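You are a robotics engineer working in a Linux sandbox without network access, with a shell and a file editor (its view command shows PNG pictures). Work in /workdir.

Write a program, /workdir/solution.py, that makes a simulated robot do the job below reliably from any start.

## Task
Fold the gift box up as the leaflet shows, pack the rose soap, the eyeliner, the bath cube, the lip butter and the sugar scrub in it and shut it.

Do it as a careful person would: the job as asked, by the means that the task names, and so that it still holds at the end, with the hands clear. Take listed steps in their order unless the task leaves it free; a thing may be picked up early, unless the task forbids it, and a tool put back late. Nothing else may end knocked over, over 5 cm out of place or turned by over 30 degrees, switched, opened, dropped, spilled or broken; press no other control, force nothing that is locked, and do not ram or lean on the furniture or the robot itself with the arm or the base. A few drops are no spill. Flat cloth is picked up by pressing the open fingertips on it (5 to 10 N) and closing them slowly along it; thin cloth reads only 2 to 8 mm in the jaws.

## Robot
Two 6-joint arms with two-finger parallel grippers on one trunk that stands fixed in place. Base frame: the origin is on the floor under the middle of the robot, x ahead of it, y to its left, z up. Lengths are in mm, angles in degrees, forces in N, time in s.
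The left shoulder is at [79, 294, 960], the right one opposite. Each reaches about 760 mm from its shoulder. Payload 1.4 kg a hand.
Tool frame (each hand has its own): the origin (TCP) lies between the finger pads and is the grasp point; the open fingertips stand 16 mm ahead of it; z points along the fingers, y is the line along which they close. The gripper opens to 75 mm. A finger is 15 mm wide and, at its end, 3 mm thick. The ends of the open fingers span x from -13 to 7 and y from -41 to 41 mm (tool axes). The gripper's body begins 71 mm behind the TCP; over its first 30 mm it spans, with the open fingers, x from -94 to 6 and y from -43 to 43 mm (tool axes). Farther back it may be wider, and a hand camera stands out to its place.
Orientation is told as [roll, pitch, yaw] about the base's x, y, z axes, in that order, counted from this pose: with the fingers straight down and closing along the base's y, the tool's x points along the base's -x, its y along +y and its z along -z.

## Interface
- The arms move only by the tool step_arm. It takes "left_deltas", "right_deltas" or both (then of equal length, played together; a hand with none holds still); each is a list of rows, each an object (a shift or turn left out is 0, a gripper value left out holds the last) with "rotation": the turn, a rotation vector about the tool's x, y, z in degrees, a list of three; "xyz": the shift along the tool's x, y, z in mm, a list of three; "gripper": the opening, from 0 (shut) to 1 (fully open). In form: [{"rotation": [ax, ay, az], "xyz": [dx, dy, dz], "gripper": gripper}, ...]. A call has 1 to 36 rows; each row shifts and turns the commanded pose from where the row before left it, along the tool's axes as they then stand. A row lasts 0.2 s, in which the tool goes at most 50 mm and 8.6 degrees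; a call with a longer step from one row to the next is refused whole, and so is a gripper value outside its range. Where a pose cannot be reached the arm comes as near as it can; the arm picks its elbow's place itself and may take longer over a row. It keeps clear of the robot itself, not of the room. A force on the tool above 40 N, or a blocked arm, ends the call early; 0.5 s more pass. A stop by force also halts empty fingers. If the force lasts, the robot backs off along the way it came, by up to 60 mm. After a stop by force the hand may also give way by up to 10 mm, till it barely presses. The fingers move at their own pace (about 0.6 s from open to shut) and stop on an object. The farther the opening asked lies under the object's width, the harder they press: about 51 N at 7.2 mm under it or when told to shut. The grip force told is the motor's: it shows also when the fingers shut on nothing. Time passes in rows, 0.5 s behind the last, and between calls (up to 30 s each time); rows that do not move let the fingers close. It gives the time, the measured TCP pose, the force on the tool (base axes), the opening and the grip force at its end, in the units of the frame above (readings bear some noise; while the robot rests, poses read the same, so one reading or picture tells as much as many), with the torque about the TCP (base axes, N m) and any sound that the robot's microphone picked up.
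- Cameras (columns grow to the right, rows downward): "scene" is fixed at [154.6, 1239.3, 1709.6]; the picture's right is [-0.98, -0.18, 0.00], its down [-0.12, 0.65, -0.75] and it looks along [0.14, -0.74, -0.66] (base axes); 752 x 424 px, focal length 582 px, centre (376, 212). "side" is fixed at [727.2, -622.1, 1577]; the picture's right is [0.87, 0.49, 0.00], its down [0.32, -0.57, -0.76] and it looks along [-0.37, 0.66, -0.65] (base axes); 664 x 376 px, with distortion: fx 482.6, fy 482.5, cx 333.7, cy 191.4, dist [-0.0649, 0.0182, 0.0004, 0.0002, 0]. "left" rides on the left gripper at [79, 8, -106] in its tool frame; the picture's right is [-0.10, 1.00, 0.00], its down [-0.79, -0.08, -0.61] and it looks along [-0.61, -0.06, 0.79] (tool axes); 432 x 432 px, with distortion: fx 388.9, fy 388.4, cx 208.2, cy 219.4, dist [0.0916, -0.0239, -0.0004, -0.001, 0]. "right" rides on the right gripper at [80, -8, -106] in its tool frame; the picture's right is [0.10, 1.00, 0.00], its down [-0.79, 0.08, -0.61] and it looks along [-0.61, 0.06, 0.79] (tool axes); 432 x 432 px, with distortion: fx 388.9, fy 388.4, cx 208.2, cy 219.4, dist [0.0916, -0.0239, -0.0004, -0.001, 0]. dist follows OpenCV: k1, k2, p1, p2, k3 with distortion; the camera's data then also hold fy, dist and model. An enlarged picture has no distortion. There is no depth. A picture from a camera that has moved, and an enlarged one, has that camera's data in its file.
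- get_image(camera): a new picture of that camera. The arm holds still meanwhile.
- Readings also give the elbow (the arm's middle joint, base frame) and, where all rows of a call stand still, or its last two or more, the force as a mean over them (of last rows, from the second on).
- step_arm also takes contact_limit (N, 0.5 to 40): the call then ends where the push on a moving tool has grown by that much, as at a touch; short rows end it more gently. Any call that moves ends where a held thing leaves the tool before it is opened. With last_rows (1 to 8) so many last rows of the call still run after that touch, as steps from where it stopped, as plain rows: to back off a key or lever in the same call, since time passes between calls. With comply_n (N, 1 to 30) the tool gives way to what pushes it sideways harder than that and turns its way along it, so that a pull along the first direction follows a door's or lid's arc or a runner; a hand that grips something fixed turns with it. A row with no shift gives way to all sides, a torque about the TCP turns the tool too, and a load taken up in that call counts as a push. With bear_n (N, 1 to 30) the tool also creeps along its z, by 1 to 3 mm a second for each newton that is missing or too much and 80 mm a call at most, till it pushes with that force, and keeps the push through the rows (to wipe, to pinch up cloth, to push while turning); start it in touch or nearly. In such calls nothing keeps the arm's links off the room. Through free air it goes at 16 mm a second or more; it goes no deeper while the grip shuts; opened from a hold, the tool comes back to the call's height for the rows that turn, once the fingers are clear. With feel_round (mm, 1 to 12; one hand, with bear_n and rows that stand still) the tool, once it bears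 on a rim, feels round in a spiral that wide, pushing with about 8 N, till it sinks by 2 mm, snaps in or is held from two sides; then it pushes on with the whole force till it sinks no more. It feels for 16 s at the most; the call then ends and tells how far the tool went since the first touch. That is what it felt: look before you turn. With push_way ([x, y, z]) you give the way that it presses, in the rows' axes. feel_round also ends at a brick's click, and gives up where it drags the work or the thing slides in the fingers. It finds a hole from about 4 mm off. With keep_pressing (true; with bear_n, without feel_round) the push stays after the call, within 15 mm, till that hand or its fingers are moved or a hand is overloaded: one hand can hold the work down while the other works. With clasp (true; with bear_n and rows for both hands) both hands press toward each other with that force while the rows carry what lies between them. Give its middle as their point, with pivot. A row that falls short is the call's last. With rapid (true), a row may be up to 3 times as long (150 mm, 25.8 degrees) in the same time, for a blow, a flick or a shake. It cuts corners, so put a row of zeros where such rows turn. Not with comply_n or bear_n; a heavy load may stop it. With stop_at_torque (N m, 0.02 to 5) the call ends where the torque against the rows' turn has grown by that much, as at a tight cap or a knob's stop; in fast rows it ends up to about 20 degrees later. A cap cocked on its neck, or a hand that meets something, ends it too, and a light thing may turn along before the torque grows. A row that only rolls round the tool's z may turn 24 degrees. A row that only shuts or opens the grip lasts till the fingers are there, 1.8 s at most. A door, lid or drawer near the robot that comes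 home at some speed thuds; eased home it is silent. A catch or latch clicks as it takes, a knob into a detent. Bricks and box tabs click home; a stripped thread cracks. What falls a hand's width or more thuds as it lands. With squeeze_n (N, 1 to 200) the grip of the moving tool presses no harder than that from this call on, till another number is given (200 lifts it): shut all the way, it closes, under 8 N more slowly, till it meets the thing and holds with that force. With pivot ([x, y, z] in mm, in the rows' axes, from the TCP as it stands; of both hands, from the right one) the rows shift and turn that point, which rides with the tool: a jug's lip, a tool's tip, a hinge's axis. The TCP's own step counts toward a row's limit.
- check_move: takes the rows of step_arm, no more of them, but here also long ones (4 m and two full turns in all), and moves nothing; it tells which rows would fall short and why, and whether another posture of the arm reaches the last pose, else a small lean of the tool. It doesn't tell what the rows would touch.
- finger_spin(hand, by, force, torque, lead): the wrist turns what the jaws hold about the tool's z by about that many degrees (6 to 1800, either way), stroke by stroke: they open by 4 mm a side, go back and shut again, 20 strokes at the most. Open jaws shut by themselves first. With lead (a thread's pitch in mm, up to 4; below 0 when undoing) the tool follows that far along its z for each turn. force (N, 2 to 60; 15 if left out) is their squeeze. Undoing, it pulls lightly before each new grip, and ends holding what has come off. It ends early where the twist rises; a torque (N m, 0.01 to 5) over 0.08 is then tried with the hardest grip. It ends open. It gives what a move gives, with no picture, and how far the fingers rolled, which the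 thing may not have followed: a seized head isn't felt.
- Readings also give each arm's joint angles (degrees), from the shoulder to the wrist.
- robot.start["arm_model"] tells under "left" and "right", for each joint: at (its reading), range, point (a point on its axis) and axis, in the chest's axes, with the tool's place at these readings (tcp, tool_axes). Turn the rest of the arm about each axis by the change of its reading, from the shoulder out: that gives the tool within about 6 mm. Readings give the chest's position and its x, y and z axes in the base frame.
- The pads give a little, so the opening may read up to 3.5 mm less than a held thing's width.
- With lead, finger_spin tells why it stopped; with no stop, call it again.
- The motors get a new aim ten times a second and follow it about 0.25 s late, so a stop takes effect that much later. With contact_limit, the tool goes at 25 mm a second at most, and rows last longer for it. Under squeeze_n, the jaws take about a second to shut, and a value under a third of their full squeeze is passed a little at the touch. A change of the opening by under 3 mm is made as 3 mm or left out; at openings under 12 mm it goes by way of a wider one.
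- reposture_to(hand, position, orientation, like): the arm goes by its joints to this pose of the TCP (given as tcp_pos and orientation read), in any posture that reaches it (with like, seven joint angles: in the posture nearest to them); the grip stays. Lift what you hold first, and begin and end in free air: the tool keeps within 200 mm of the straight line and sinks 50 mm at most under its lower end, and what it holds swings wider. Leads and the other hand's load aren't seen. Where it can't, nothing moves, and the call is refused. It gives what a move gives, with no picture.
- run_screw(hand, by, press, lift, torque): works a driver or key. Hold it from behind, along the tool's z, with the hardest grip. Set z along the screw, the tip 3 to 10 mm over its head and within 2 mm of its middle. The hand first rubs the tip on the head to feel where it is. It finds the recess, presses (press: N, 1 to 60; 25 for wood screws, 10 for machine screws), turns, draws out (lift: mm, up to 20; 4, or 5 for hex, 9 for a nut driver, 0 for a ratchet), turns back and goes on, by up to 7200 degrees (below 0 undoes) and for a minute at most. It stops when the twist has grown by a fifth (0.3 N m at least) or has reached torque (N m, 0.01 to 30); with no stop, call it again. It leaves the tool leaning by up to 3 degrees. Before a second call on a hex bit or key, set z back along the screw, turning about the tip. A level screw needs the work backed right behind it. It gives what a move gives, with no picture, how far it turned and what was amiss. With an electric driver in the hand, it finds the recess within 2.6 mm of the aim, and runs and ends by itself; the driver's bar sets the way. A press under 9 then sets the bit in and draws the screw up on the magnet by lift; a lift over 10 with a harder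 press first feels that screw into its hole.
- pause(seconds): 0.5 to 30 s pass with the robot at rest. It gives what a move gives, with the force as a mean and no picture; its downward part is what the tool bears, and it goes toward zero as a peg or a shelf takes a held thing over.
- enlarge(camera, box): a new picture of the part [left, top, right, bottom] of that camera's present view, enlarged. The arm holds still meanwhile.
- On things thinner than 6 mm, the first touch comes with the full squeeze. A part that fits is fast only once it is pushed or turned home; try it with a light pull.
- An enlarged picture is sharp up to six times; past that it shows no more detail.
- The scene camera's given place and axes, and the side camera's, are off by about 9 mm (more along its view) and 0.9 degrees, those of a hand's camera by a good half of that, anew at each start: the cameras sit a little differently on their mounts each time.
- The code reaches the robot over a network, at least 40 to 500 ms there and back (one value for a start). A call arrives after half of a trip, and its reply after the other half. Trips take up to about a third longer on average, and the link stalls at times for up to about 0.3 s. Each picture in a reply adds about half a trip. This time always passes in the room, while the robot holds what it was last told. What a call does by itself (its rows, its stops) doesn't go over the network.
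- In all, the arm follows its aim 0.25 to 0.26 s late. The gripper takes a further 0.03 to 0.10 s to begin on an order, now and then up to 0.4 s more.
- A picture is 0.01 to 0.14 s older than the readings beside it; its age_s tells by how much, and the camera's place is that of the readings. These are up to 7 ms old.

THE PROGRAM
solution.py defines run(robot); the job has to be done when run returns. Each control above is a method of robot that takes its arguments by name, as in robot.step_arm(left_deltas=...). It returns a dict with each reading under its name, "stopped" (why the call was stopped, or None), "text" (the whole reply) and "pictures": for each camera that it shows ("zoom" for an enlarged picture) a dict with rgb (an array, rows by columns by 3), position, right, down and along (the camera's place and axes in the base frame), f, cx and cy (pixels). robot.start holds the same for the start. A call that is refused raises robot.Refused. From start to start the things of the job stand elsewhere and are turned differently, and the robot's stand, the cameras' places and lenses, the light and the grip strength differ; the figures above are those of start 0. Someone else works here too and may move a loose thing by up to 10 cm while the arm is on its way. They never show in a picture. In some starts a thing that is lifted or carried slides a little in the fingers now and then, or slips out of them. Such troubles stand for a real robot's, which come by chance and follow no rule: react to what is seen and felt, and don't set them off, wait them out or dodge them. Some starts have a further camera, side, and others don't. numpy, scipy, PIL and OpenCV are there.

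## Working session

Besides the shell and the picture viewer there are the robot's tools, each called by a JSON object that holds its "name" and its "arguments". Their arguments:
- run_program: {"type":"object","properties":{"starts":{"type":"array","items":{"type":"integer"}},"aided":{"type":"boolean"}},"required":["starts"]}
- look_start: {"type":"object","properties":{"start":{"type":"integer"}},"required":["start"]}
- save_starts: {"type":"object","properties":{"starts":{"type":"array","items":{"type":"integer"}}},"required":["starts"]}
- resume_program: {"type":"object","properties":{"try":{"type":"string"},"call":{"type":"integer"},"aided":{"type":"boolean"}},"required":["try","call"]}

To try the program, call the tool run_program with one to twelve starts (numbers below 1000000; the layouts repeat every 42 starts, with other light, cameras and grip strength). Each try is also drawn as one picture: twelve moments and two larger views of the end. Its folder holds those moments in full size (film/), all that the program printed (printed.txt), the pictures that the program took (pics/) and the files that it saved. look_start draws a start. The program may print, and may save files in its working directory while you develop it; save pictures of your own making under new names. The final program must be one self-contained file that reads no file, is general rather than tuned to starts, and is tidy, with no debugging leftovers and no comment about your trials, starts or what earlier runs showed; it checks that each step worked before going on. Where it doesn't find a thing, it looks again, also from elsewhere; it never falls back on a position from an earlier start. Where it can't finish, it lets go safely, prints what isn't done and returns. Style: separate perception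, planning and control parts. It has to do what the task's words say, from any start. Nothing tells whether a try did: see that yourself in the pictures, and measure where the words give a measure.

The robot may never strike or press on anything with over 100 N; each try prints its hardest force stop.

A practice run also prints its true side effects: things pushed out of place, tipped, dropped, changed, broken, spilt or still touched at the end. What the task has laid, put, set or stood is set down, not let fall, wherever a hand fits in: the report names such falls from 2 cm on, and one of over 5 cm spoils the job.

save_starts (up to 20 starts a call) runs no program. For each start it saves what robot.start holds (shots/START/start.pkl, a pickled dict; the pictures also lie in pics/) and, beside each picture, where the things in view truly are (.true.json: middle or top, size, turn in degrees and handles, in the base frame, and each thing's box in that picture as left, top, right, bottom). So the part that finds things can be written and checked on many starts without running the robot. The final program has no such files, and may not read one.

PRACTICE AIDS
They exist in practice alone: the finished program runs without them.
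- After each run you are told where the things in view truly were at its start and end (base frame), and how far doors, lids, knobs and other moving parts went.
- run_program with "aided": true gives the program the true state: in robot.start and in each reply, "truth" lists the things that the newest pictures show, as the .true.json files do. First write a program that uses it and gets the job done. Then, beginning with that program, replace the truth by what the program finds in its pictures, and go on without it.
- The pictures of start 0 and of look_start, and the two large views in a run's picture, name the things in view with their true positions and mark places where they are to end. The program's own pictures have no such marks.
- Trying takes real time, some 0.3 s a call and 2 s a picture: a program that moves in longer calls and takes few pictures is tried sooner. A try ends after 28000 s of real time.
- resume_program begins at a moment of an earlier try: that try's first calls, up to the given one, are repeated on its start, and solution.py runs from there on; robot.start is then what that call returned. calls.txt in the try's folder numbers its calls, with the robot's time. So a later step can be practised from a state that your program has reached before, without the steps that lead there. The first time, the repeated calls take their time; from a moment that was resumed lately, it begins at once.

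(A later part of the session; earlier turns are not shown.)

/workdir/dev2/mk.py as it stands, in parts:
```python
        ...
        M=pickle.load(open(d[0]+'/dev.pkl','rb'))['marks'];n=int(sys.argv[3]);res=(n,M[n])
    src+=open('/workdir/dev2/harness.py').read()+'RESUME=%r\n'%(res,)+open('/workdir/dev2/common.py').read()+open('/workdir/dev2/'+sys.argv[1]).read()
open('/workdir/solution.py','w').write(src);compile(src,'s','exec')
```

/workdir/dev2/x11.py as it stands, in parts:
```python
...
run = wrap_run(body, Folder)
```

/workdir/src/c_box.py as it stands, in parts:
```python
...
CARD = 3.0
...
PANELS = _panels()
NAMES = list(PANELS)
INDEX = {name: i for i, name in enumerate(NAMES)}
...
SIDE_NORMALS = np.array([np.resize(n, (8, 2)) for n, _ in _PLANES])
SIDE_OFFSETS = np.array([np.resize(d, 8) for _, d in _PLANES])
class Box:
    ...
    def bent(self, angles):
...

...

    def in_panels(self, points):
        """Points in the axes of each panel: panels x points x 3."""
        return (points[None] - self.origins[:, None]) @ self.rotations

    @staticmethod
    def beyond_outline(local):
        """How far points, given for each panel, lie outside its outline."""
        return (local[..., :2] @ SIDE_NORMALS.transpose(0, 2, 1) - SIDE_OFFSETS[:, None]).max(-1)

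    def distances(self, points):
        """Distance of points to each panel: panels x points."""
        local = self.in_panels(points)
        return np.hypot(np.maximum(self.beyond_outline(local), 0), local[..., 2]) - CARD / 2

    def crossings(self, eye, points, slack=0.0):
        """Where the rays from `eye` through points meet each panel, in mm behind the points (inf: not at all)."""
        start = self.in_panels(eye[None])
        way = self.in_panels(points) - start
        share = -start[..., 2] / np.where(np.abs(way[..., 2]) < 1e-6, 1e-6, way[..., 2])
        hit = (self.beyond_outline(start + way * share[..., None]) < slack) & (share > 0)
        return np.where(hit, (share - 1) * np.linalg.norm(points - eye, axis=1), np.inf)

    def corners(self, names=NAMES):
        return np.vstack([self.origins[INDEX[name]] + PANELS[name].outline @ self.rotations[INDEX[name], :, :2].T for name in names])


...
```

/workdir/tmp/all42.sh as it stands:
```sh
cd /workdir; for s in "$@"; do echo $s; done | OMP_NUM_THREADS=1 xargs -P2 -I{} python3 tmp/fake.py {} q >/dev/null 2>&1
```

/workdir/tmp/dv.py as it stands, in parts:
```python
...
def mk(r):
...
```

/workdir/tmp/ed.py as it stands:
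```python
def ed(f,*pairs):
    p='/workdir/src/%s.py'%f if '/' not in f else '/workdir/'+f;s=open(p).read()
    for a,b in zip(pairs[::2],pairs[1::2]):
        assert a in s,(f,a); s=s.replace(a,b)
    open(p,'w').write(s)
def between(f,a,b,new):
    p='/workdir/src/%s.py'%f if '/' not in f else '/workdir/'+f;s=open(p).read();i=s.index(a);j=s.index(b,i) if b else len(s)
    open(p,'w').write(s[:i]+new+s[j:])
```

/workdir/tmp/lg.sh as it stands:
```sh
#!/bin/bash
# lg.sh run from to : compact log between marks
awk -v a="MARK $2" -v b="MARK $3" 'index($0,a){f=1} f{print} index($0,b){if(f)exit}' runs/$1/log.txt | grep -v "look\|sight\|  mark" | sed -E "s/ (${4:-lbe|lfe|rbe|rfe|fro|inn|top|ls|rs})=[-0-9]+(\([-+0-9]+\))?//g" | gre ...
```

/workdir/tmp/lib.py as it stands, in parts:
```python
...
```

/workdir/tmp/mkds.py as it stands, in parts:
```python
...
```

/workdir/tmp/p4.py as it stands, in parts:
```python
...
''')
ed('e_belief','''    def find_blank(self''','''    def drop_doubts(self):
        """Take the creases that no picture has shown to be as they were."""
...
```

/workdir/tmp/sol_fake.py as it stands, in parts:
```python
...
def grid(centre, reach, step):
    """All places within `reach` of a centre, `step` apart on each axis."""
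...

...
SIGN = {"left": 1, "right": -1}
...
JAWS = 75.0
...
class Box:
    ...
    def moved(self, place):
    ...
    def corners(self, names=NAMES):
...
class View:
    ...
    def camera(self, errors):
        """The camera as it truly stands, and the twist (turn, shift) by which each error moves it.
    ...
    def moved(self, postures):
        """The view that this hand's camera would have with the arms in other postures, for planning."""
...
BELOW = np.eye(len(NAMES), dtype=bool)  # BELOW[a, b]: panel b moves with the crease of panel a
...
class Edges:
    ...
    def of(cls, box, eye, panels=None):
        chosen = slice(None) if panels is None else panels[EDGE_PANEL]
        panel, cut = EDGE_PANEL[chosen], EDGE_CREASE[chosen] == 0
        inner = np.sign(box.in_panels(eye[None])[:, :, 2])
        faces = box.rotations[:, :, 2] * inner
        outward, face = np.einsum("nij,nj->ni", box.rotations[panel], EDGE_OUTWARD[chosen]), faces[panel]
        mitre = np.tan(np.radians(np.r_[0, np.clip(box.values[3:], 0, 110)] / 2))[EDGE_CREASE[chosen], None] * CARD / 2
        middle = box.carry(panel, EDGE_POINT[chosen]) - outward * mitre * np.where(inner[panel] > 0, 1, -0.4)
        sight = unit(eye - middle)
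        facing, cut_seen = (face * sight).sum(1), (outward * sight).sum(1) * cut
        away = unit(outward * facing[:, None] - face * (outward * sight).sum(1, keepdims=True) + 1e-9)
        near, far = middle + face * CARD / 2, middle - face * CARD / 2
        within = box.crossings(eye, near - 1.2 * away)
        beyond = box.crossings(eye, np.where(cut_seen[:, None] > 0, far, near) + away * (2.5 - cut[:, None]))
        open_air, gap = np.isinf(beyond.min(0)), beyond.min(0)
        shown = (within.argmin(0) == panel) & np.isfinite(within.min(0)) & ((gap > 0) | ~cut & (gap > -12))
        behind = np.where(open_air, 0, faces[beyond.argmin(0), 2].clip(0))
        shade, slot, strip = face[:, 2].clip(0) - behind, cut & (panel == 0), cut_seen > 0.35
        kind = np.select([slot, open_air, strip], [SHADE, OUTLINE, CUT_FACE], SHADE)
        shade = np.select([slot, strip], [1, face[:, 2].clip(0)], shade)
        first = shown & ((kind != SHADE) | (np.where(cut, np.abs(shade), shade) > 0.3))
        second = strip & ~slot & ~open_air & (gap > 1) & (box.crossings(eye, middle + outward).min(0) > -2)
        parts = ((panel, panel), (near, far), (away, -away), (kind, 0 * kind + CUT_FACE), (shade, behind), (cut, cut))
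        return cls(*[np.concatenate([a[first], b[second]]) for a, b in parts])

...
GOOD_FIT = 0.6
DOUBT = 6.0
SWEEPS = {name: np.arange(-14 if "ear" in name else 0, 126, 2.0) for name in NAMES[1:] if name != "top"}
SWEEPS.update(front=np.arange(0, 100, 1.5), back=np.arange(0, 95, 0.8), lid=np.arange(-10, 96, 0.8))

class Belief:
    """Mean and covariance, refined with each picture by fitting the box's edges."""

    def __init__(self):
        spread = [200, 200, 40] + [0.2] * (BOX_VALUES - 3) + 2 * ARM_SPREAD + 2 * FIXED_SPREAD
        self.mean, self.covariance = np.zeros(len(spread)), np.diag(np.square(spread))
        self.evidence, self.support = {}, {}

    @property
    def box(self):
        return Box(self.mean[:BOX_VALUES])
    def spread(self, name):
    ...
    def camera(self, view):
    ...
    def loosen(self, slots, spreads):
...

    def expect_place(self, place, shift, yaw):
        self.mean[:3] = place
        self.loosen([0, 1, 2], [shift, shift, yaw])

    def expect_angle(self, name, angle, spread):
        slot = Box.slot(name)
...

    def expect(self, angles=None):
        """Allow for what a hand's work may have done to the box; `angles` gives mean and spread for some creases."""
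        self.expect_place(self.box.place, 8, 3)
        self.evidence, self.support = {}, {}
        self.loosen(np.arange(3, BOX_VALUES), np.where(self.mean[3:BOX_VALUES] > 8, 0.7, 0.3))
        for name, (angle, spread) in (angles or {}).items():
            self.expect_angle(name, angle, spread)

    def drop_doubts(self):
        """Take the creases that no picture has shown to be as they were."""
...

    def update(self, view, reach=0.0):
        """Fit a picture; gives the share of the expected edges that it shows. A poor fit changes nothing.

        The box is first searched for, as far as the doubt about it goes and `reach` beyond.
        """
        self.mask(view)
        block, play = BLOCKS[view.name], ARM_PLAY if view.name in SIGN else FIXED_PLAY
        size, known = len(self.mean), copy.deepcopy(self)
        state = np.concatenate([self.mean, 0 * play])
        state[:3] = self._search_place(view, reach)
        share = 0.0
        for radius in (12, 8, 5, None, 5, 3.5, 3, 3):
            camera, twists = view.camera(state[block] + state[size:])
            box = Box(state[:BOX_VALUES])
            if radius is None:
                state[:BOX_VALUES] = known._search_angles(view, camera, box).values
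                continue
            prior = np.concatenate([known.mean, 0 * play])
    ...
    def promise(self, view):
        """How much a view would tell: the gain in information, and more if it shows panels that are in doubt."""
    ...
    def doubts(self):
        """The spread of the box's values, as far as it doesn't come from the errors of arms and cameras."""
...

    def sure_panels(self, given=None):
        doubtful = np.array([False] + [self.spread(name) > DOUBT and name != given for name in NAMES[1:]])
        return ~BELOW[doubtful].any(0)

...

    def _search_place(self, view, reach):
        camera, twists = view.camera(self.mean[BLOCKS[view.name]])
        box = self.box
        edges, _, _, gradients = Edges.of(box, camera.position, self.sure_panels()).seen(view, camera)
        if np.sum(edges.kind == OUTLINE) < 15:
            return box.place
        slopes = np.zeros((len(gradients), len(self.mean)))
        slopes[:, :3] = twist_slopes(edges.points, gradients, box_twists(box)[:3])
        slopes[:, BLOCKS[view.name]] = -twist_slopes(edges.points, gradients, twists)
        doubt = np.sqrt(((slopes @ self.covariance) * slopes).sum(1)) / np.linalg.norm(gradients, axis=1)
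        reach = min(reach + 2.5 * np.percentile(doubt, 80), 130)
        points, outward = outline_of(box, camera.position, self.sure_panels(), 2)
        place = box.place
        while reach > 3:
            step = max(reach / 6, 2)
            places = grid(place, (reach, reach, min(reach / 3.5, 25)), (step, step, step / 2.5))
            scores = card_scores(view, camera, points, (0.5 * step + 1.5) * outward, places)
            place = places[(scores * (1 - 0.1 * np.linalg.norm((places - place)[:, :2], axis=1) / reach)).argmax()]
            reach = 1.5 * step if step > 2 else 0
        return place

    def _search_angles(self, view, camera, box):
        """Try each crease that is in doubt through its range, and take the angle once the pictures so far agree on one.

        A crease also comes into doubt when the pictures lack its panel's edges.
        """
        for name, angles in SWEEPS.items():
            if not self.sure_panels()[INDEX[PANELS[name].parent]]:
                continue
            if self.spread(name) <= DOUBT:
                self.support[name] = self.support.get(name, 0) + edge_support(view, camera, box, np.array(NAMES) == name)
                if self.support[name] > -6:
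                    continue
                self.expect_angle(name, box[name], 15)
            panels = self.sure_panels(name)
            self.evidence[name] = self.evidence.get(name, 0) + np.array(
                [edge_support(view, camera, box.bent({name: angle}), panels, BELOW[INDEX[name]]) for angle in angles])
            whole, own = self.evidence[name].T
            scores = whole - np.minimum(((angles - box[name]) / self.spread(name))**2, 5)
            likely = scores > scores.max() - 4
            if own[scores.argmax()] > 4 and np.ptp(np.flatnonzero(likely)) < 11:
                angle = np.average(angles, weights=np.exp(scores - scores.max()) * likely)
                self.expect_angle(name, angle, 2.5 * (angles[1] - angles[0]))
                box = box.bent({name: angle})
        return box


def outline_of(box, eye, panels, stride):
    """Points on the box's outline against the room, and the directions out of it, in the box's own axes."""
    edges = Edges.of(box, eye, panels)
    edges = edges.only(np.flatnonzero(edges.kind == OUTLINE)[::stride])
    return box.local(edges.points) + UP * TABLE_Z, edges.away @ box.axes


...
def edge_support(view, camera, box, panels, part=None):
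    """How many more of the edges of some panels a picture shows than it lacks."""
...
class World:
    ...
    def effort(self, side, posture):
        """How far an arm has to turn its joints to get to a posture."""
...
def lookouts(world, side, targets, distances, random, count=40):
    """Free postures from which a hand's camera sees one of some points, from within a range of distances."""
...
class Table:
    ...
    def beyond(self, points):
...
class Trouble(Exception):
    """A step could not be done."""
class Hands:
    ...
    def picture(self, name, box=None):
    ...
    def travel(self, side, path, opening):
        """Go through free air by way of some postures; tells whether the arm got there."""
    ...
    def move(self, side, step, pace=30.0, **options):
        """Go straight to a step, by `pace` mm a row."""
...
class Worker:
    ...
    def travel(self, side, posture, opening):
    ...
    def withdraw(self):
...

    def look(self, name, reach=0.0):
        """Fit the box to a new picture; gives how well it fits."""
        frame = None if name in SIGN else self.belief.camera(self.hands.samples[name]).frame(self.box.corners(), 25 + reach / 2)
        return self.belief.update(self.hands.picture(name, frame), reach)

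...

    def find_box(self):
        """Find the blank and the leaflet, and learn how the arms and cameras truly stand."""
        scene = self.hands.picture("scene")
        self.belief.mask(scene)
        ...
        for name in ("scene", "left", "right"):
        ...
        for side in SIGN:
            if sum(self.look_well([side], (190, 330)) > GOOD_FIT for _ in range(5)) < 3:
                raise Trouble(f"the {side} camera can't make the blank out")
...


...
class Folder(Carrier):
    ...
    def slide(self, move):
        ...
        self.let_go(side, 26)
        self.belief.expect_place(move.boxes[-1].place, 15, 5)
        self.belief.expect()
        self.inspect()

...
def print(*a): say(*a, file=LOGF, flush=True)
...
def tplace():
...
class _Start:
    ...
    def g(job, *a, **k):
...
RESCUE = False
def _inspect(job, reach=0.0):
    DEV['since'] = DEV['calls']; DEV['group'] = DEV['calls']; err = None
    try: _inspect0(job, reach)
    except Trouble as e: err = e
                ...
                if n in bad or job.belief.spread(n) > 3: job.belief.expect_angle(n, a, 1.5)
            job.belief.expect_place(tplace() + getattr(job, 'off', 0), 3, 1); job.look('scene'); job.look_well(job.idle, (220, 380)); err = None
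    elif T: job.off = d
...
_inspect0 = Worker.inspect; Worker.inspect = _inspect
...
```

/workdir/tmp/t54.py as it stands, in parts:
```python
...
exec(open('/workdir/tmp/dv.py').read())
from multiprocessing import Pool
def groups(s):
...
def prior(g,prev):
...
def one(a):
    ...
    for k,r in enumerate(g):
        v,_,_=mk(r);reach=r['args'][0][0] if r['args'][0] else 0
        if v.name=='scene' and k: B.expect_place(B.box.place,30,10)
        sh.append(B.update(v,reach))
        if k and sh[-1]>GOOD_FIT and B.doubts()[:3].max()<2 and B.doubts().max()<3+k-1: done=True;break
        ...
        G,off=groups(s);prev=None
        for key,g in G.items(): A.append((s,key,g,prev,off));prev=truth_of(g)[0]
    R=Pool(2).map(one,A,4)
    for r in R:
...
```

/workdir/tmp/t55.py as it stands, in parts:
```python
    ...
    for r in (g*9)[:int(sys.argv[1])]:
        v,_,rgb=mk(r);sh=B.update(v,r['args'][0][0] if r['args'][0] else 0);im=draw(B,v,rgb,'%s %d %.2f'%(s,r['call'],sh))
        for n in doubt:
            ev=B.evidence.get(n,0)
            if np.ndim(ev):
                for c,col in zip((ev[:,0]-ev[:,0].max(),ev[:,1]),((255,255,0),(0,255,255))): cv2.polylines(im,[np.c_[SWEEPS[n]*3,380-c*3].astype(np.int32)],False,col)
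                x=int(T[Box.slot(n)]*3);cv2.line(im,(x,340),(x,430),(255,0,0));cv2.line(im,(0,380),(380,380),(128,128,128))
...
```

```bash
cd /workdir; cat tmp/dv.py; df -h . | tail -1; for s in 42 43 44 53 54 55 56 68 77 79; do python3 tmp/mkds.py 050_start$s | head -1; done; for s in 42 43 44 53 54 55 56 68 77; do echo == $s; bash tmp/lg.sh 050_start$s fold_lid_flaps xx | grep "SEEN\|WRONG\|TROUBLE\|MARK" | cut -c1-130| head -14; done
```

```text
exec(open('/workdir/tmp/lib.py').read())
import time
def short(n): return ''.join(w[0] for w in n.split()) if ' ' in n else n[:3]
def DS(s): return pickle.load(open(f'/workdir/tmp/ds_{s if "_" in str(s) else "048_start%d"%s}.pkl','rb'))
def mk(r):
    rgb=cv2.imdecode(r['png'],1);v=View(r['name'],dict(r['meta'],rgb=rgb),r['postures'],r['openings']);B=Belief();B.mean,B.covariance=r['mean'].copy(),r['cov'].copy();return v,B,rgb
def offset(V):
    d=[r['after'][:3]-r['true'][:3] for r in V if r.get('share',0)>.65 and r['call']>60];return np.median(d,0)
def trueB(r,off,sp=1.):
    v,B,rgb=mk(r);B.expect_place(r['true'][:3]+off,3,1)
    for n,a,age in zip(NAMES[1:],r['true'][3:],r['age']): B.expect_angle(n,a,sp if abs(age)<6 else 3)
    return v,B,rgb
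def draw(B,v,rgb,text='',k=1):
    im=cv2.resize(rgb,None,fx=k,fy=k,interpolation=cv2.INTER_CUBIC);cam=B.camera(v);B.mask(v)
    e,px,nr,g=Edges.of(B.box,cam.position).seen(v,cam);c=v.contrast(e,px,nr,np.linspace(-2,2,9)[None]).max(1)
    for p,ci in zip(px,c): cv2.circle(im,np.round((p+.5)*k-.5).astype(int),1,(0,255,0) if ci>EDGE_STEP else (0,0,255),-1)
    cv2.putText(im,text,(3,14),0,.5,(255,255,0));return im
/dev/vda        252G  5.8G   76G   8% /
050_start42 156 35 [3, 0, 0, 16, 21, 32, 3, 3, 0, 5, 23, 8, 55]
050_start43 231 43 [17, 7, 13, 5, 31, 51, 10, 0, 25, 6, 24, 1, 48]
050_start44 169 32 [0, 0, 0, 13, 33, 37, 3, 1, 1, 0, 29, 6, 55]
050_start53 281 109 [8, 5, 8, 9, 12, 15, 4, 0, 25, 6, 16, 1, 19]
050_start54 152 35 [0, 0, 0, 12, 26, 32, 19, 1, 9, 1, 23, 9, 44]
050_start55 172 47 [0, 0, 0, 6, 36, 41, 6, 3, 4, 1, 20, 16, 51]
050_start56 218 36 [0, 0, 0, 12, 30, 37, 0, 2, 0, 0, 16, 2, 48]
050_start68 205 41 [12, 1, 9, 9, 20, 26, 6, 1, 22, 7, 11, 1, 25]
050_start77 162 36 [3, 3, 4, 6, 22, 30, 5, 0, 12, 5, 11, 1, 22]
050_start79 190 26 [1, 0, 0, 8, 34, 42, 20, 0, 11, 3, 27, 0, 51]
== 42
MARK fold_lid_flaps 532 t1232 wall3297 cpu247 390,171,0 lw=93
SEEN n2 377,90,9 lw=94 rw=89 tuc=65
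SEEN n2 378,90,10 bac=19 lw=94 rw=89 tuc=65
SEEN n2 375,91,9 bac=34 lw=94 lid=8(+4) rw=89 tuc=64
MARK raise_back 593 t1397 wall4025 cpu445 366,87,10 tuc=64
MARK pack 712 t1631 wall4523 cpu455 367,88,10
SEEN n2 377,92,10 bac=88 lw=90(-3) lid=93 rw=90 tuc=90(+3)
MARK shut 739 t1720 wall4769 cpu458 366,88,10 lw=93 lid=93 tuc=87
== 43
MARK fold_lid_flaps 733 t1398 wall3500 cpu163 506,47,10 lw=95 rw=89 tuc=64
SEEN n2 476,4,0 lw=95 rw=90 tuc=64
WRONG None {'top': np.float64(8.304641054756061), 'inner': np.float64(-7.372881695347331)} [-5.5  4.4 -0.1]
SEEN n2 475,4,0 bac=18 lw=96 rw=91 tuc=62
WRONG None {'top': np.float64(8.227342505604383), 'inner': np.float64(-7.609312154124311)} [-6.1  4.7 -0.2]
TROUBLE 816 the box can't be made out
SEEN n9 476,4,0 bac=42 lw=96 lid=6(+9) rw=91 tuc=62(+13)
WRONG the box can't be made out {'top': np.float64(8.181982265005104), 'inner': np.float64(-7.769895699186222), 'lid': np.float64(
TROUBLE 836 the box can't be made out
SEEN n9 476,4,0 bac=42(+37) lw=96 lid=6(+9) rw=91(+3) tuc=62(+13)
WRONG the box can't be made out {'top': np.float64(8.190750833607538), 'back': np.float64(37.0), 'lid': np.float64(9.2656772718985
TROUBLE 855 the box can't be made out
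SEEN n9 476,4,0 bac=42(+37) lw=96 lid=6(+9) rw=91(+3) tuc=62(+13)
WRONG the box can't be made out {'top': np.float64(8.158644196509556), 'back': np.float64(37.0), 'lid': np.float64(9.2656772718985
== 44
MARK fold_lid_flaps 591 t1173 wall2956 cpu109 426,86,-5
SEEN n2 438,1,10 lw=95 rw=91 tuc=64
SEEN n2 437,0,10 bac=13 lw=95 lid=14(+5) rw=91 tuc=62
SEEN n4 437,-1,10 bac=36 lw=96 lid=14(+4) rw=91 tuc=60
MARK raise_back 639 t1314 wall3493 cpu207 438,-1,10
MARK pack 732 t1455 wall3789 cpu213 438,-2,10
SEEN n2 438,-1,10 bac=90 lw=90(-4) lid=90(-3) rw=90 tuc=90(+4)
MARK shut 760 t1539 wall3980 cpu215 438,-3,10 lw=94 lid=94 tuc=86
== 53
MARK fold_lid_flaps 586 t1176 wall3192 cpu213 384,166,-1 lw=93 rw=93 tuc=63
SEEN n2 374,93,9 lw=94 rw=93 tuc=64
SEEN n4 374,93,9 bac=17 lw=93 rw=93 tuc=62
SEEN n4 374,93,9 lw=93 rw=75 tuc=51(+2)
SEEN n7 374,93,9 bac=16 lw=93 rw=75 tuc=51
SEEN n2 374,93,9 lw=93 rw=75 tuc=51(+2)
SEEN n5 374,93,9 bac=16 lw=93 rw=75 tuc=48(-6)
WRONG None {'tuck': np.float64(-5.861436477387258)} [ 4.2 -0.6  0.3]
TROUBLE 699 the back wall doesn't stay up
SEEN n2 374,93,9 bac=16 lw=93 rw=75 tuc=50(-3)
MARK find_gifts 719 t1462 wall4045 cpu321 370,94,9 bac=18 lw=93 rw=75 tuc=53
SEEN n2 373,93,9 lw=93 rw=75 tuc=50
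TROUBLE 763 the box can't be made out
SEEN n9 373,93,9 bac=18 lw=93 rw=75 tuc=47(-7)
== 54
MARK fold_lid_flaps 510 t1016 wall2638 cpu145 411,180,-3 lw=92
SEEN n2 377,89,9 lw=93 rw=94 tuc=64
SEEN n5 377,90,9 bac=13 lw=93 lid=19 rw=94 tuc=58
WRONG None {'top': np.float64(5.7799701089498825), 'inner': np.float64(-5.252134018411283)} [-1.6  2.1  0.3]
SEEN n3 378,89,9 bac=39 lw=93 lid=21(+5) rw=94 tuc=57
WRONG None {'top': np.float64(5.4445282274750895), 'inner': np.float64(-5.647442619780506)} [-0.5  1.2  0.3]
MARK raise_back 562 t1163 wall3148 cpu226 379,88,9 lw=92 tuc=56
MARK pack 681 t1346 wall3537 cpu234 378,87,9
SEEN n2 377,84,9 bac=89 lw=90 lid=92(-2) rw=90(-3) tuc=90
WRONG None {'left back ear': np.float64(-7.947589029538648)} [-0.2  1.7  0.3]
MARK shut 708 t1430 wall3722 cpu236 378,83,9 bac=88 lid=94 rw=93
== 55
MARK fold_lid_flaps 498 t1164 wall3126 cpu246 411,213,-10 lw=87 rw=94 tuc=64
SEEN n2 374,89,9 lw=88 rw=94 tuc=66
TROUBLE 540 the box can't be made out
SEEN n9 373,89,9 bac=20 lw=88 lid=4(-7) rw=94 tuc=63
WRONG the box can't be made out {'inner': np.float64(-5.636028016911325), 'top': np.float64(6.117163561290042), 'lid': np.float64(
SEEN n4 374,89,9 bac=17 lw=87 lid=10 rw=93 tuc=64(+2)
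MARK find_gifts 568 t1352 wall3787 cpu428 374,88,9
SEEN n2 373,89,9 bac=37 lw=87 lid=13 rw=93 tuc=63
WRONG None {'inner': np.float64(-5.798096677714426), 'top': np.float64(6.184211644560335)} [-0.5  1.1  0.1]
MARK raise_back 587 t1404 wall3910 cpu432 374,88,9 lw=87 tuc=61
MARK pack 671 t1551 wall4220 cpu435 375,86,9 bac=38
SEEN n2 374,87,9 bac=90 lw=90 lid=90(-3) rw=90 tuc=90(+4)
WRONG None {'inner': np.float64(-5.850973145011153), 'top': np.float64(6.213714706669137)} [-0.6  0.1  0.2]
MARK shut 699 t1647 wall4455 cpu438 375,87,9 lw=88 lid=94 tuc=86
== 56
MARK fold_lid_flaps 530 t1125 wall2854 cpu83 427,181,-5 lw=94 tuc=64
SEEN n2 435,1,0 lw=94 rw=95 tuc=66
WRONG None {'top': np.float64(5.549226677906006)} [-5.6 -2.5  0.3]
SEEN n2 435,1,0 bac=16 lw=94 rw=95 tuc=62(-2)
WRONG None {'top': np.float64(5.536148693067005)} [-5.8 -2.5  0.2]
SEEN n6 434,1,0 lw=94 rw=95 tuc=62(+12)
WRONG None {'top': np.float64(5.402293013001852), 'tuck': np.float64(12.43798279797003)} [-6.  -2.7  0.4]
SEEN n3 434,1,0 bac=18 lw=94 rw=94 tuc=59
WRONG None {'top': np.float64(5.366347990141321), 'inner': np.float64(-5.088210110102565)} [-5.6 -2.5  0.2]
TROUBLE 644 the box can't be made out
SEEN n9 434,1,0 bac=42 lw=94 lid=6(+8) rw=94 tuc=59(+9)
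WRONG the box can't be made out {'top': np.float64(5.446593614910199), 'inner': np.float64(-5.264052879953866), 'lid': np.float64(
SEEN n9 434,1,0 lw=95 rw=76 tuc=59(+9)
WRONG None {'tuck': np.float64(9.06726403727641)} [-5.9 -2.6  0.1]
== 68
MARK fold_lid_flaps 548 t1097 wall2889 cpu199 391,134,0 lw=98 rw=87 tuc=65
SEEN n2 397,92,10 lw=99 rw=88 tuc=66
SEEN n3 397,90,10 bac=18 lw=98 rw=88 tuc=65
TROUBLE 605 the box can't be made out
SEEN n9 385,76,21 bac=42(+40) lw=98 lid=5(+7) rw=88 tuc=65(+6)
WRONG the box can't be made out {'back': np.float64(39.7), 'lid': np.float64(6.818537078276816), 'tuck': np.float64(6.249880311195
TROUBLE 624 the box can't be made out
SEEN n9 385,76,21 bac=42(+40) lw=98 lid=5(+7) rw=88 tuc=65(+6)
WRONG the box can't be made out {'back': np.float64(39.7), 'lid': np.float64(6.818537078276816), 'tuck': np.float64(6.234047548643
TROUBLE 643 the box can't be made out
SEEN n9 385,76,21 bac=42(+40) lw=98 lid=5(+7) rw=88 tuc=65(+6)
WRONG the box can't be made out {'back': np.float64(39.7), 'lid': np.float64(6.818537078276816), 'tuck': np.float64(6.199101561390
SEEN n9 385,77,21 lw=98 rw=88 tuc=64(+6)
WRONG None {'tuck': np.float64(5.720044505518516)} [-4.1 -4.  -0.3]
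== 77
MARK fold_lid_flaps 477 t1001 wall2614 cpu122 395,135,2
SEEN n2 377,93,10 lw=95 rw=95 tuc=69
WRONG None {'top': np.float64(5.908918909262724)} [-6.5  0.1  0.2]
SEEN n5 377,93,10 bac=13 lw=95 lid=16 rw=95 tuc=67
WRONG None {'top': np.float64(8.310718041270803), 'inner': np.float64(-7.380497712914291)} [-6.8  0.3  0.3]
TROUBLE 541 the box can't be made out
SEEN n11 374,95,10 bac=44 lw=95 lid=20(+2) rw=95 tuc=67
WRONG the box can't be made out {'top': np.float64(9.770439915132641), 'inner': np.float64(-8.691577917814001)} [-10.3  19.2   0.1
SEEN n2 378,76,10 bac=44(+17) lw=94 lid=-7(-25) rw=95 tuc=67
WRONG None {'top': np.float64(9.644700383803126), 'back': np.float64(17.066000379764162), 'lid': np.float64(-24.695929828552565)} 
MARK find_gifts 562 t1203 wall3290 cpu253 385,76,10
MARK raise_back 562 t1203 wall3290 cpu253 385,76,10
MARK pack 660 t1387 wall3690 cpu273 385,75,10 bac=26 lw=95
SEEN n2 378,73,9 bac=89 lw=90(-4) lid=91 rw=90 tuc=90(+2)
```

```bash
cd /workdir; S="050_start42 050_start43 050_start44 050_start53 050_start54 050_start55 050_start56 050_start68 050_start77"; time OMP_NUM_THREADS=1 python3 tmp/t54.py $S | sed 's/050_start//' | cut -c1-150
```

```text
42 384 3/3 ok 94 76 81 [0 0 0] {ls: 89-9/0}
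43 368 2/2 ok 92 89 [0 0 0] {rfe: -5+5/0}
43 799 9/9 OPEN 84 85 86 75 78 97 92 [0 0 0] {bac*: 5+36/8, lid*: -3+9/10, tuc: 48+13/1, rfe: 89+0/15, lfe: 89-1/15}
43 819 9/9 OPEN 74 84 97 96 94 93 84 [0 0 0] {bac*: 5+37/8, lid*: -3+9/10, rfe: 89+7/15, lfe: 89+6/1}
43 838 9/9 OPEN 73 82 98 95 98 90 95 [0 0 0] {bac*: 5+37/8, lid*: -3+9/10, rfe: 89-1/15}
43 857 9/9 OPEN 73 92 88 80 97 97 92 [0 0 0] {bac*: 5+37/8, lid*: -3+9/10, rfe: 89-1/15, lfe: 89-1/15}
44 277 2/2 ok 93 92 [0 0 0] {rfe: -5+5/0, rbe: -5+5/0}
53 690 5/5 ok 95 96 97 91 86 [0 0 0] {tuc: 53-5/4}
53 731 2/2 ok 95 85 [0 0 0] {tuc: 48+5/1}
53 746 9/9 ok 95 98 83 97 94 83 99 [0 0 0] {lid*: 0+4/8, tuc: 54-7/4}
54 169 2/2 ok 100 74 [0 0 0] {ls: 71+6/2}
55 523 8/9 ok 94 96 87 98 91 93 94 [0 0 0] {bac*: 17+2/8, lid*: 11-7/8}
56 217 2/2 ok 93 91 [0 0 0] {rfe: -5+5/0, rbe: -5+5/0}
56 586 6/6 ok 0 98 98 98 98 94 [0 0 0] {tuc: 49+12/1}
56 627 9/9 OPEN 0 90 97 92 93 88 91 [0 0 0] {bac*: 3+38/8, lid*: -2+8/10, tuc: 49+9/1}
56 646 9/9 OPEN 90 97 96 96 95 99 98 [0 0 0] {bac*: 3+38/8, lid*: -2+8/10}
56 799 9/9 OPEN 87 77 78 91 84 90 87 [0 0 0] {bac*: 38+16/20, lid*: 15+24/30, tuc*: 57+0/20}
56 818 8/8 ok 90 77 92 99 91 89 94 [ 0 -1  0] {lid*: 15+5/1, tuc*: 57-5/1}
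56 848 9/9 OPEN 88 87 82 89 80 90 92 [1 0 0] {bac*: 39+15/20, lid*: 17+22/30, tuc*: 57-5/20}
68 121 2/2 ok 91 94 [0 0 0] {rfe: -7+7/0, rbe: -8+7/0}
68 587 9/9 OPEN 10 90 71 88 90 79 87 [0 0 0] {bac*: 2+39/8, lid*: -1+6/10, tuc: 58+6/1}
68 607 9/9 OPEN 0 74 97 73 70 86 91 [0 0 0] {bac*: 2+39/8, lid*: -1+6/10}
68 626 9/9 OPEN 0 92 90 80 100 96 77 [0 0 0] {bac*: 2+39/8, lid*: -1+6/10}
68 725 9/9 OPEN 92 93 77 96 90 97 96 [0 0 0] {bac*: 3+38/8, lid*: -2+8/10, tuc: 50+8/1, rw: 69+17/0}
77 84 2/2 ok 91 91 [0 0 0] {rfe: -6+5/0, rbe: -6+6/0}
77 520 11/11 OPEN 75 83 77 69 79 72 54 [-3 21  0] {inn: 97-8/15, bac*: 63-21/8, lid*: 17+2/10, rbe: 82+5/15, lbe: 85+0/15}
77 543 2/2 OPEN 90 91 [0 0 0] {bac: 27+36/15, lid*: 17+2/10}
393 open 14 wrong 13 time [0.5 1.6] err [0.6 2.5] share [70. 84. 96.]
real	3m9.765s
user	5m56.285s
sys	0m5.413s
```

```bash
cd /workdir; cat > tmp/e4.py <<'EOF'
import sys; sys.path.insert(0,'/workdir/tmp')
from ed import *
between('e_belief','SWEEPS = {name','\n\nclass Belief','''# The angles that are tried for a crease. The low back wall shows little by itself, so it is tried together with the lid.
SWEEPS = {("front",): grid([50], [50], [1.5]),
          ("back", "lid"): np.array([(back, lid) for back, lid in grid((45, 44), (45, 52), (3, 0.9)) if -56 < lid - back < 24])}
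SWEEPS.update({(name,): np.arange(-14 if "ear" in name else 0, 126, 2.0)[:, None]
               for name in NAMES[1:] if name not in ("front", "top", "back", "lid")})
''')
between('e_belief','        for name, angles in SWEEPS.items():','\n\ndef outline_of','''        for names, angles in SWEEPS.items():
            first, step = names[0], angles[1, -1] - angles[0, -1]
            if not self.sure_panels()[INDEX[PANELS[first].parent]]:
                continue
            if max(map(self.spread, names)) <= DOUBT:
                self.support[first] = self.support.get(first, 0) + edge_support(view, camera, box, np.isin(NAMES, names))
                if self.support[first] > -6:
                    continue
                for name in names:
                    self.expect_angle(name, box[name], 15)
            panels = self.sure_panels(names)
            self.evidence[first] = self.evidence.get(first, 0) + np.array(
                [edge_support(view, camera, box.bent(dict(zip(names, row))), panels, BELOW[INDEX[first]]) for row in angles])
            whole, own = self.evidence[first].T
            scores = whole - np.minimum(sum(((column - box[name]) / self.spread(name))**2 for name, column in zip(names, angles.T)), 5)
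            likely = scores > scores.max() - 4
            if own[scores.argmax()] > 4 and np.ptp(angles[likely], axis=0).max() < 10.5 * step:
                found = dict(zip(names, np.average(angles, 0, np.exp(scores - scores.max()) * likely)))
                for name, angle in found.items():
                    self.expect_angle(name, angle, 2.5 * step)
                box = box.bent(found)
        return box
''')
ed('e_belief','def sure_panels(self, given=None)','def sure_panels(self, given=())','name != given','name not in given')
EOF
python3 tmp/e4.py; S="050_start42 050_start43 050_start44 050_start53 050_start54 050_start55 050_start56 050_start68 050_start77"; sed -i 's/for key,g in G.items(): A.append((s,key,g,prev,off));prev=truth_of(g)\[0\]/for key,g in G.items():\n            if key>int(os.environ.get("FROM",0)): A.append((s,key,g,prev,off))\n            prev=truth_of(g)[0]/; s/^from multiprocessing import Pool/import os\nfrom multiprocessing import Pool/; s/map(one,A,4)/map(one,A,1)/' tmp/t54.py; time FROM=480 OMP_NUM_THREADS=1 timeout 570 python3 tmp/t54.py $S | sed 's/050_start//' | cut -c1-150
```

```text
real	9m30.026s
user	0m0.559s
sys	0m0.298s
```

```bash
cd /workdir; pkill -f t54.py; cat > tmp/t81.py <<'EOF'
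exec(open('/workdir/tmp/t54.py').read().split('if __name__')[0])
import cProfile,pstats
G,off=groups('050_start55');g=G[523];B,T,age=prior(g,None)
print({k:len(v) for k,v in SWEEPS.items()})
def f():
  for r in g[:3]:
    v,_,_=mk(r);t=time.time();print(B.update(v),time.time()-t,B.box['back'],B.box['lid'],B.spread('back'),B.spread('lid'))
cProfile.run('f()','/tmp/p');pstats.Stats('/tmp/p').sort_stats('cumtime').print_stats(22)
EOF
OMP_NUM_THREADS=1 python3 tmp/t81.py | cut -c1-150 | grep -v "^$"
```

```text
{('front',): 67, ('back', 'lid'): 2250, ('inner',): 63, ('tuck',): 63, ('right side',): 63, ('left side',): 63, ('right front ear',): 70, ('left front
0.9528995507246377 10.920252084732056 17.384976614494285 10.934659287476642 0.9913262775425489 1.3522082254014827
0.9858500566037736 0.08924984931945801 17.095164718494104 11.275658580643967 0.6518170073694017 0.8837103372597839
0.8571438571428571 0.08652639389038086 16.935362587241734 11.483379167930524 0.5916586434861552 0.8070114091929734
Mon Jan  4 07:11:49 2027    /tmp/p
         1580125 function calls (1580029 primitive calls) in 11.127 seconds
   Ordered by: cumulative time
   List reduced from 327 to 22 due to restriction <22>
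   ncalls  tottime  percall  cumtime  percall filename:lineno(function)
        1    0.000    0.000   11.129   11.129 {built-in method builtins.exec}
        1    0.000    0.000   11.128   11.128 <string>:1(<module>)
        1    0.000    0.000   11.128   11.128 /workdir/tmp/t81.py:5(f)
        3    0.009    0.003   11.096    3.699 /workdir/src/e_belief.py:90(update)
        3    0.021    0.007   10.896    3.632 /workdir/src/e_belief.py:206(_search_angles)
     2285    0.065    0.000   10.406    0.005 /workdir/src/e_belief.py:246(edge_support)
     2311    0.560    0.000    8.907    0.004 /workdir/src/d_views.py:163(of)
     6933    1.585    0.000    7.622    0.001 /workdir/src/c_box.py:146(crossings)
     6933    0.966    0.000    4.948    0.001 /workdir/src/c_box.py:136(beyond_outline)
    65100    4.337    0.000    4.337    0.000 {method 'reduce' of 'numpy.ufunc' objects}
     9223    0.008    0.000    3.995    0.000 {method 'max' of 'numpy.ndarray' objects}
    16177    0.962    0.000    0.962    0.000 /workdir/src/c_box.py:132(in_panels)
     2306    0.298    0.000    0.854    0.000 /workdir/src/d_views.py:76(contrast)
     6921    0.056    0.000    0.610    0.000 /workdir/src/a_geometry.py:75(sample_image)
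     2309    0.073    0.000    0.584    0.000 /workdir/src/d_views.py:192(seen)
     2251    0.017    0.000    0.466    0.000 /workdir/src/c_box.py:108(bent)
     2284    0.162    0.000    0.451    0.000 /workdir/src/c_box.py:76(__init__)
     2309    0.012    0.000    0.279    0.000 /workdir/src/d_views.py:73(usable)
    34330    0.043    0.000    0.237    0.000 /workdir/src/a_geometry.py:45(turn)
```

```bash
cd /workdir; cat > tmp/e5.py <<'EOF'
import sys; sys.path.insert(0,'/workdir/tmp')
from ed import *
between('c_box','    def in_panels','    def corners','''    def in_panels(self, points):
        """Points in the axes of each panel: panels x 3 x points."""
        return self.rotations.transpose(0, 2, 1) @ (np.ascontiguousarray(points.T) - self.origins[..., None])

    @staticmethod
    def beyond_outline(local):
        """How far points, given for each panel, lie outside its outline."""
        return (SIDE_NORMALS @ local[:, :2] - SIDE_OFFSETS[..., None]).max(1)

    def distances(self, points):
        """Distance of points to each panel: panels x points."""
        local = self.in_panels(points)
        return np.sqrt(np.maximum(self.beyond_outline(local), 0)**2 + local[:, 2]**2) - CARD / 2

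    def crossings(self, eye, points):
        """Where the rays from `eye` through points meet each panel, in mm behind the points (inf: not at all)."""
        start = self.in_panels(eye[None])
        way = self.in_panels(points) - start
        share = -start[:, 2] / np.where(np.abs(way[:, 2]) < 1e-6, 1e-6, way[:, 2])
        hit = (self.beyond_outline(start + way * share[:, None]) < 0) & (share > 0)
        return np.where(hit, (share - 1) * np.linalg.norm(points - eye, axis=1), np.inf)

''')
ed('d_views','np.sign(box.in_panels(eye[None])[:, :, 2])','np.sign(box.in_panels(eye[None])[:, 2])')
ed('e_belief','grid((45, 44), (45, 52), (3, 0.9)) if -56 < lid - back < 24]','grid((46, 44), (44, 52), (4, 0.9)) if -48 < lid - back < 24]')
EOF
python3 tmp/e5.py; grep -n "in_panels\|slack" src/*.py | grep -v "^src/j_\|^src/h_"; OMP_NUM_THREADS=1 python3 tmp/t81.py | cut -c1-150 | grep -v "^$" | head -22
```

```text
src/c_box.py:132:    def in_panels(self, points):
src/c_box.py:143:        local = self.in_panels(points)
src/c_box.py:148:        start = self.in_panels(eye[None])
src/c_box.py:149:        way = self.in_panels(points) - start
src/d_views.py:167:        inner = np.sign(box.in_panels(eye[None])[:, 2])
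{('front',): 67, ('back', 'lid'): 1572, ('inner',): 63, ('tuck',): 63, ('right side',): 63, ('left side',): 63, ('right front ear',): 70, ('left front
0.9672737272727273 3.13649845123291 16.20946397043821 12.537257858574561 0.9573495767862612 1.3120699979902624
0.9812216572769953 0.06776094436645508 16.46643609316796 12.138466055075005 0.6477990767819821 0.8794888433263284
0.8469397755102042 0.06371164321899414 16.397655061221286 12.225091669245678 0.5873117847229886 0.802376354351291
Mon Jan  4 07:12:01 2027    /tmp/p
         1153998 function calls (1153902 primitive calls) in 3.299 seconds
   Ordered by: cumulative time
   List reduced from 327 to 22 due to restriction <22>
   ncalls  tottime  percall  cumtime  percall filename:lineno(function)
        1    0.000    0.000    3.300    3.300 {built-in method builtins.exec}
        1    0.000    0.000    3.300    3.300 <string>:1(<module>)
        1    0.000    0.000    3.300    3.300 /workdir/tmp/t81.py:5(f)
        3    0.009    0.003    3.268    1.089 /workdir/src/e_belief.py:90(update)
        3    0.009    0.003    3.127    1.042 /workdir/src/e_belief.py:206(_search_angles)
     1607    0.031    0.000    2.830    0.002 /workdir/src/e_belief.py:246(edge_support)
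     1633    0.329    0.000    1.967    0.001 /workdir/src/d_views.py:163(of)
     4899    0.505    0.000    1.187    0.000 /workdir/src/c_box.py:146(crossings)
     1628    0.195    0.000    0.519    0.000 /workdir/src/d_views.py:76(contrast)
     4899    0.296    0.000    0.404    0.000 /workdir/src/c_box.py:136(beyond_outline)
    46116    0.349    0.000    0.349    0.000 {method 'reduce' of 'numpy.ufunc' objects}
     4887    0.031    0.000    0.332    0.000 /workdir/src/a_geometry.py:75(sample_image)
     1631    0.042    0.000    0.306    0.000 /workdir/src/d_views.py:192(seen)
```

```bash
cd /workdir; S="050_start42 050_start43 050_start44 050_start53 050_start54 050_start55 050_start56 050_start68 050_start77"; time FROM=480 OMP_NUM_THREADS=1 timeout 570 python3 tmp/t54.py $S | sed 's/050_start//' | cut -c1-150
```

```text
43 779 2/2 OPEN 89 87 [0 0 0] {lfe: 89-1/15}
43 799 3/9 ok 84 85 92 [0 0 0] {tuc: 48+13/1}
43 819 7/9 ok 83 90 91 93 96 91 87 [0 0 0] {rfe: 89+6/2, lfe: 89+6/2}
43 838 9/9 OPEN 73 88 87 90 89 90 97 [0 0 0] {rfe: 89-1/15}
53 630 3/4 ok 94 94 86 [0 0 0] {tuc: 48+13/1}
53 675 2/2 OPEN 93 0 [0 0 0] {bac*: 3+38/8, lid*: -2+7/10}
53 731 2/2 OPEN 92 86 [0 0 0] {bac*: 3+38/8, lid*: -2+8/10, tuc: 48+5/1}
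53 765 2/3 ok 0 64 [0 0 0] {bac: 17-6/1, lid*: 0+9/1}
54 532 2/5 ok 76 93 [0 0 0] {lid*: 16+5/1}
56 586 2/6 ok 0 99 [0 0 0] {tuc: 49+12/1}
56 627 3/9 ok 0 90 99 [0 0 0] {tuc: 49+9/1}
68 587 2/9 ok 10 91 [0 0 0] {tuc: 58+6/1}
68 725 4/9 ok 96 90 85 95 [0 0 0] {tuc: 50+8/1}
77 520 11/11 OPEN 75 83 77 69 79 72 54 [-3 21  0] {inn: 97-8/15, bac*: 63-21/8, lid*: 17+2/10, rbe: 82+5/15, lbe: 85+0/15}
77 543 2/2 OPEN 79 73 [0 0 0] {bac: 27+36/1, lid*: 17+2/10}
120 open 6 wrong 9 time [0.4 6. ] err [ 0.8 12.8] share [ 0. 77. 94.]
real	2m35.967s
user	4m43.078s
sys	0m1.399s
```

```bash
cd /workdir; sed -i 's/if np.ndim(ev):/if np.ndim(ev) and (n,) in SWEEPS:/; s/SWEEPS\[n\]\*3/SWEEPS[n,]*3/' tmp/t55.py; OMP_NUM_THREADS=1 python3 tmp/t55.py 8 050_start77/520
```

```text
(no output)
```

View /workdir/tmp/m.png

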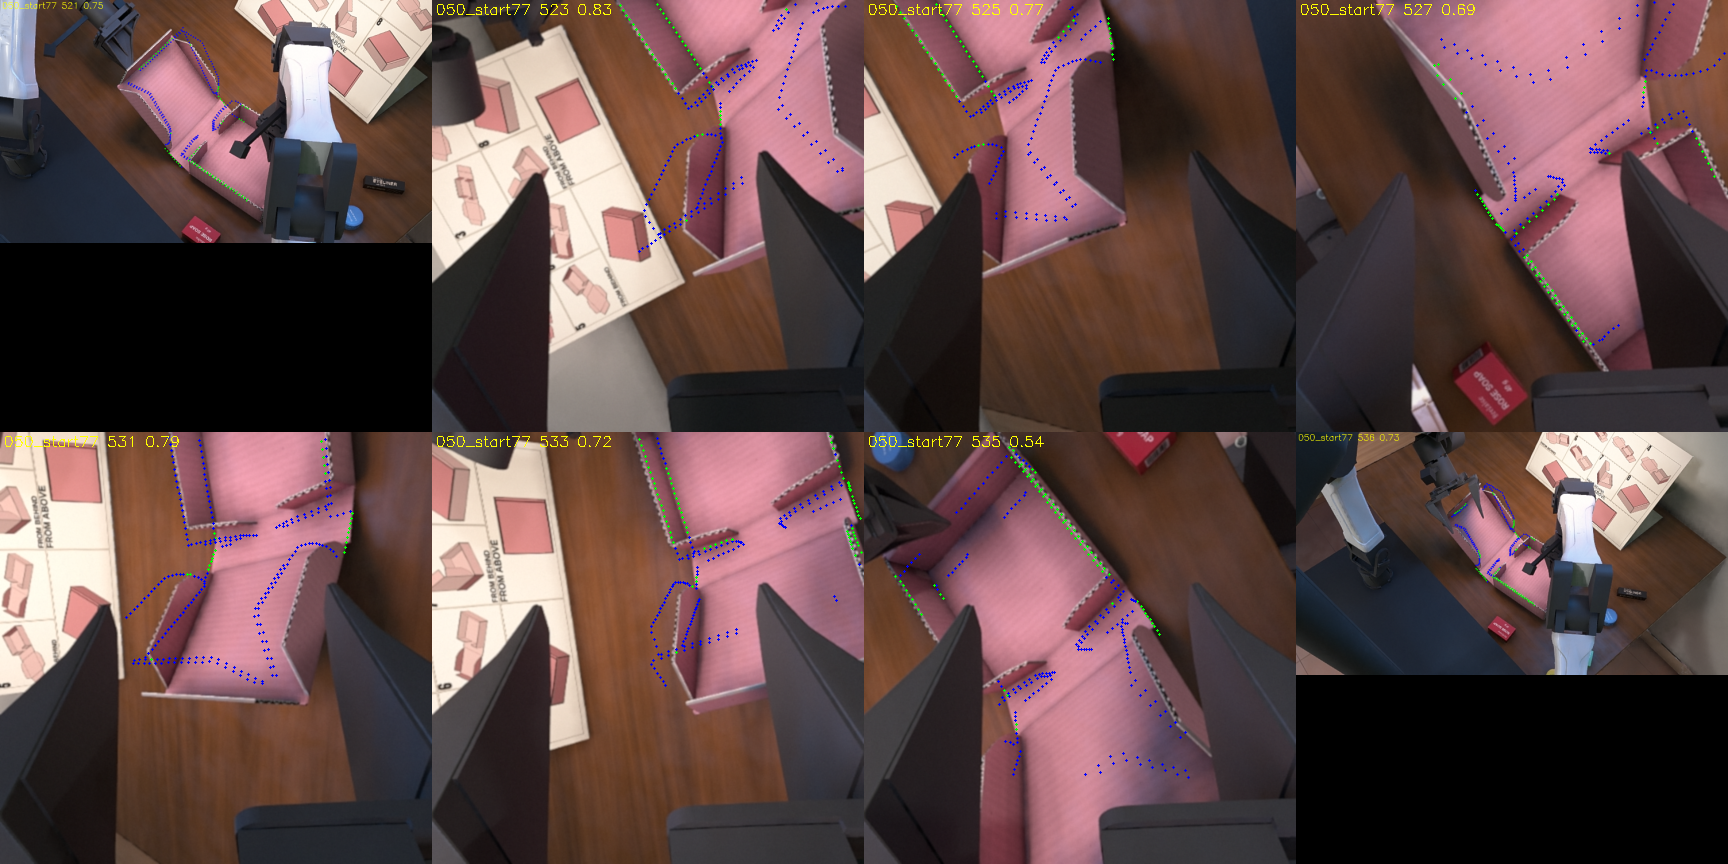

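```bash
cd /workdir; cat > tmp/e6.py <<'EOF'
import sys; sys.path.insert(0,'/workdir/tmp')
from ed import *
between('m_job','    def look(self','    def find_box','''    def look(self, name):
        """Fit the box to a new picture; tells whether it fits."""
        border = 10 + 2 * self.belief.doubts()[0]
        frame = None if name in SIGN else self.belief.camera(self.hands.samples[name]).frame(self.box.corners(), max(border, 25))
        return self.belief.update(self.hands.picture(name, frame)) > GOOD_FIT

    def look_well(self, sides, distances):
        """Look at the box from where one of some hands learns most."""
        world, options = self.world, []
        for side in sides:
            for posture in lookouts(world, side, self.box.corners(), distances, self.random):
                gain = self.belief.promise(self.hands.samples[side].moved({**world.postures, side: posture}))
                options.append((gain - 0.02 * world.effort(side, posture), side, posture))
        if not options:
            return False
        _, side, posture = max(options, key=lambda option: option[0])
        self.travel(side, posture, JAWS)
        return self.look(side)

    def inspect(self):
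        """Look at the box till its place and its creases are known. Creases that weren't worked on may stay hidden.

        Where a few pictures don't settle it, the search begins anew, wider and with the arms out of the way.
        """
        belief = self.belief
        worked = belief.doubts()[3:] > 3
        for attempt in range(12):
            if attempt in (4, 8):
                belief.expect(shift=5 * attempt)
                self.withdraw()
            if attempt % 4 == 0:
                self.look("scene")
            if (self.look_well(self.idle, (220, 380)) and belief.doubts()[:3].max() < 2
                    and (belief.doubts()[3:] * (worked | (attempt < 3))).max() < min(3 + attempt, DOUBT)):
                return belief.drop_doubts()
        raise Trouble("the box can't be made out")

''')
ed('m_job','sum(self.look_well([side], (190, 330)) > GOOD_FIT for','sum(self.look_well([side], (190, 330)) for',
'''        self.belief.expect_place(move.boxes[-1].place, 15, 5)
        self.belief.expect()
''','''        self.belief.expect(place=move.boxes[-1].place, shift=17)
''')
ed('e_belief','''    def expect_place(self, place, shift, yaw):
        self.mean[:3] = place
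        self.loosen([0, 1, 2], [shift, shift, yaw])

''','','''    def expect(self, angles=None):''','''    def expect(self, angles=None, place=None, shift=8.0):''',
'''        self.expect_place(self.box.place, 8, 3)
''','''        self.mean[:3] = self.box.place if place is None else place
        self.loosen([0, 1, 2], [shift, shift, 0.35 * shift])
''','def update(self, view, reach=0.0):','def update(self, view):','as far as the doubt about it goes and `reach` beyond.','as far as the doubt about it goes.',
'self._search_place(view, reach)','self._search_place(view)','def _search_place(self, view, reach):','def _search_place(self, view):','min(reach + 2.5 * np.per','min(2.5 * np.per')
ed('dev2/common.py','def _inspect(job, reach=0.0):','def _inspect(job):','_inspect0(job, reach)','_inspect0(job)',"job.belief.expect_place(tplace() + getattr(job, 'off', 0), 3, 1)","job.belief.expect(place=tplace() + getattr(job, 'off', 0), shift=3)")
ed('tmp/t54.py',";reach=r['args'][0][0] if r['args'][0] else 0","","B.expect_place(B.box.place,30,10)","B.expect(shift=4*k)","B.update(v,reach)","B.update(v)")
ed('tmp/t55.py',"B.update(v,r['args'][0][0] if r['args'][0] else 0)","B.update(v)")
ed('tmp/dv.py',"B.expect_place(r['true'][:3]+off,3,1)","B.expect(place=r['true'][:3]+off,shift=3)")
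EOF
python3 tmp/e6.py; python3 dev2/mk.py all.py; cp solution.py tmp/sol_fake.py; (SOL=/workdir/tmp/sol_fake.py bash tmp/all42.sh 39 33 1 2 14 19 23 37 0 3 4 5 6 7 8 9 10 11 12 13 15 16 17 18 20 21 22 24 25 26 27 28 29 30 31 32 34 35 36 38 40 41 > /dev/null 2>&1 &) ; sleep 420; python3 tmp/sum42.py 39 33 1 2
```

```text
39 | ccc P335,180,-20 c P395,180,10 | | | P375,90,10 | c L cccc | | t910
33 | c P435,90,-10 | c | | P435,0,10 | cc L c L cc | | t888
1 cc P495,180,20 | P475,135,-20 | P475,180,0 | P495,90,10 | c P475,0,0 | ccccc | | t918
2 P435,135,0 | P435,90,-10 | | | P455,-45,0 | cccccc | | t841
```

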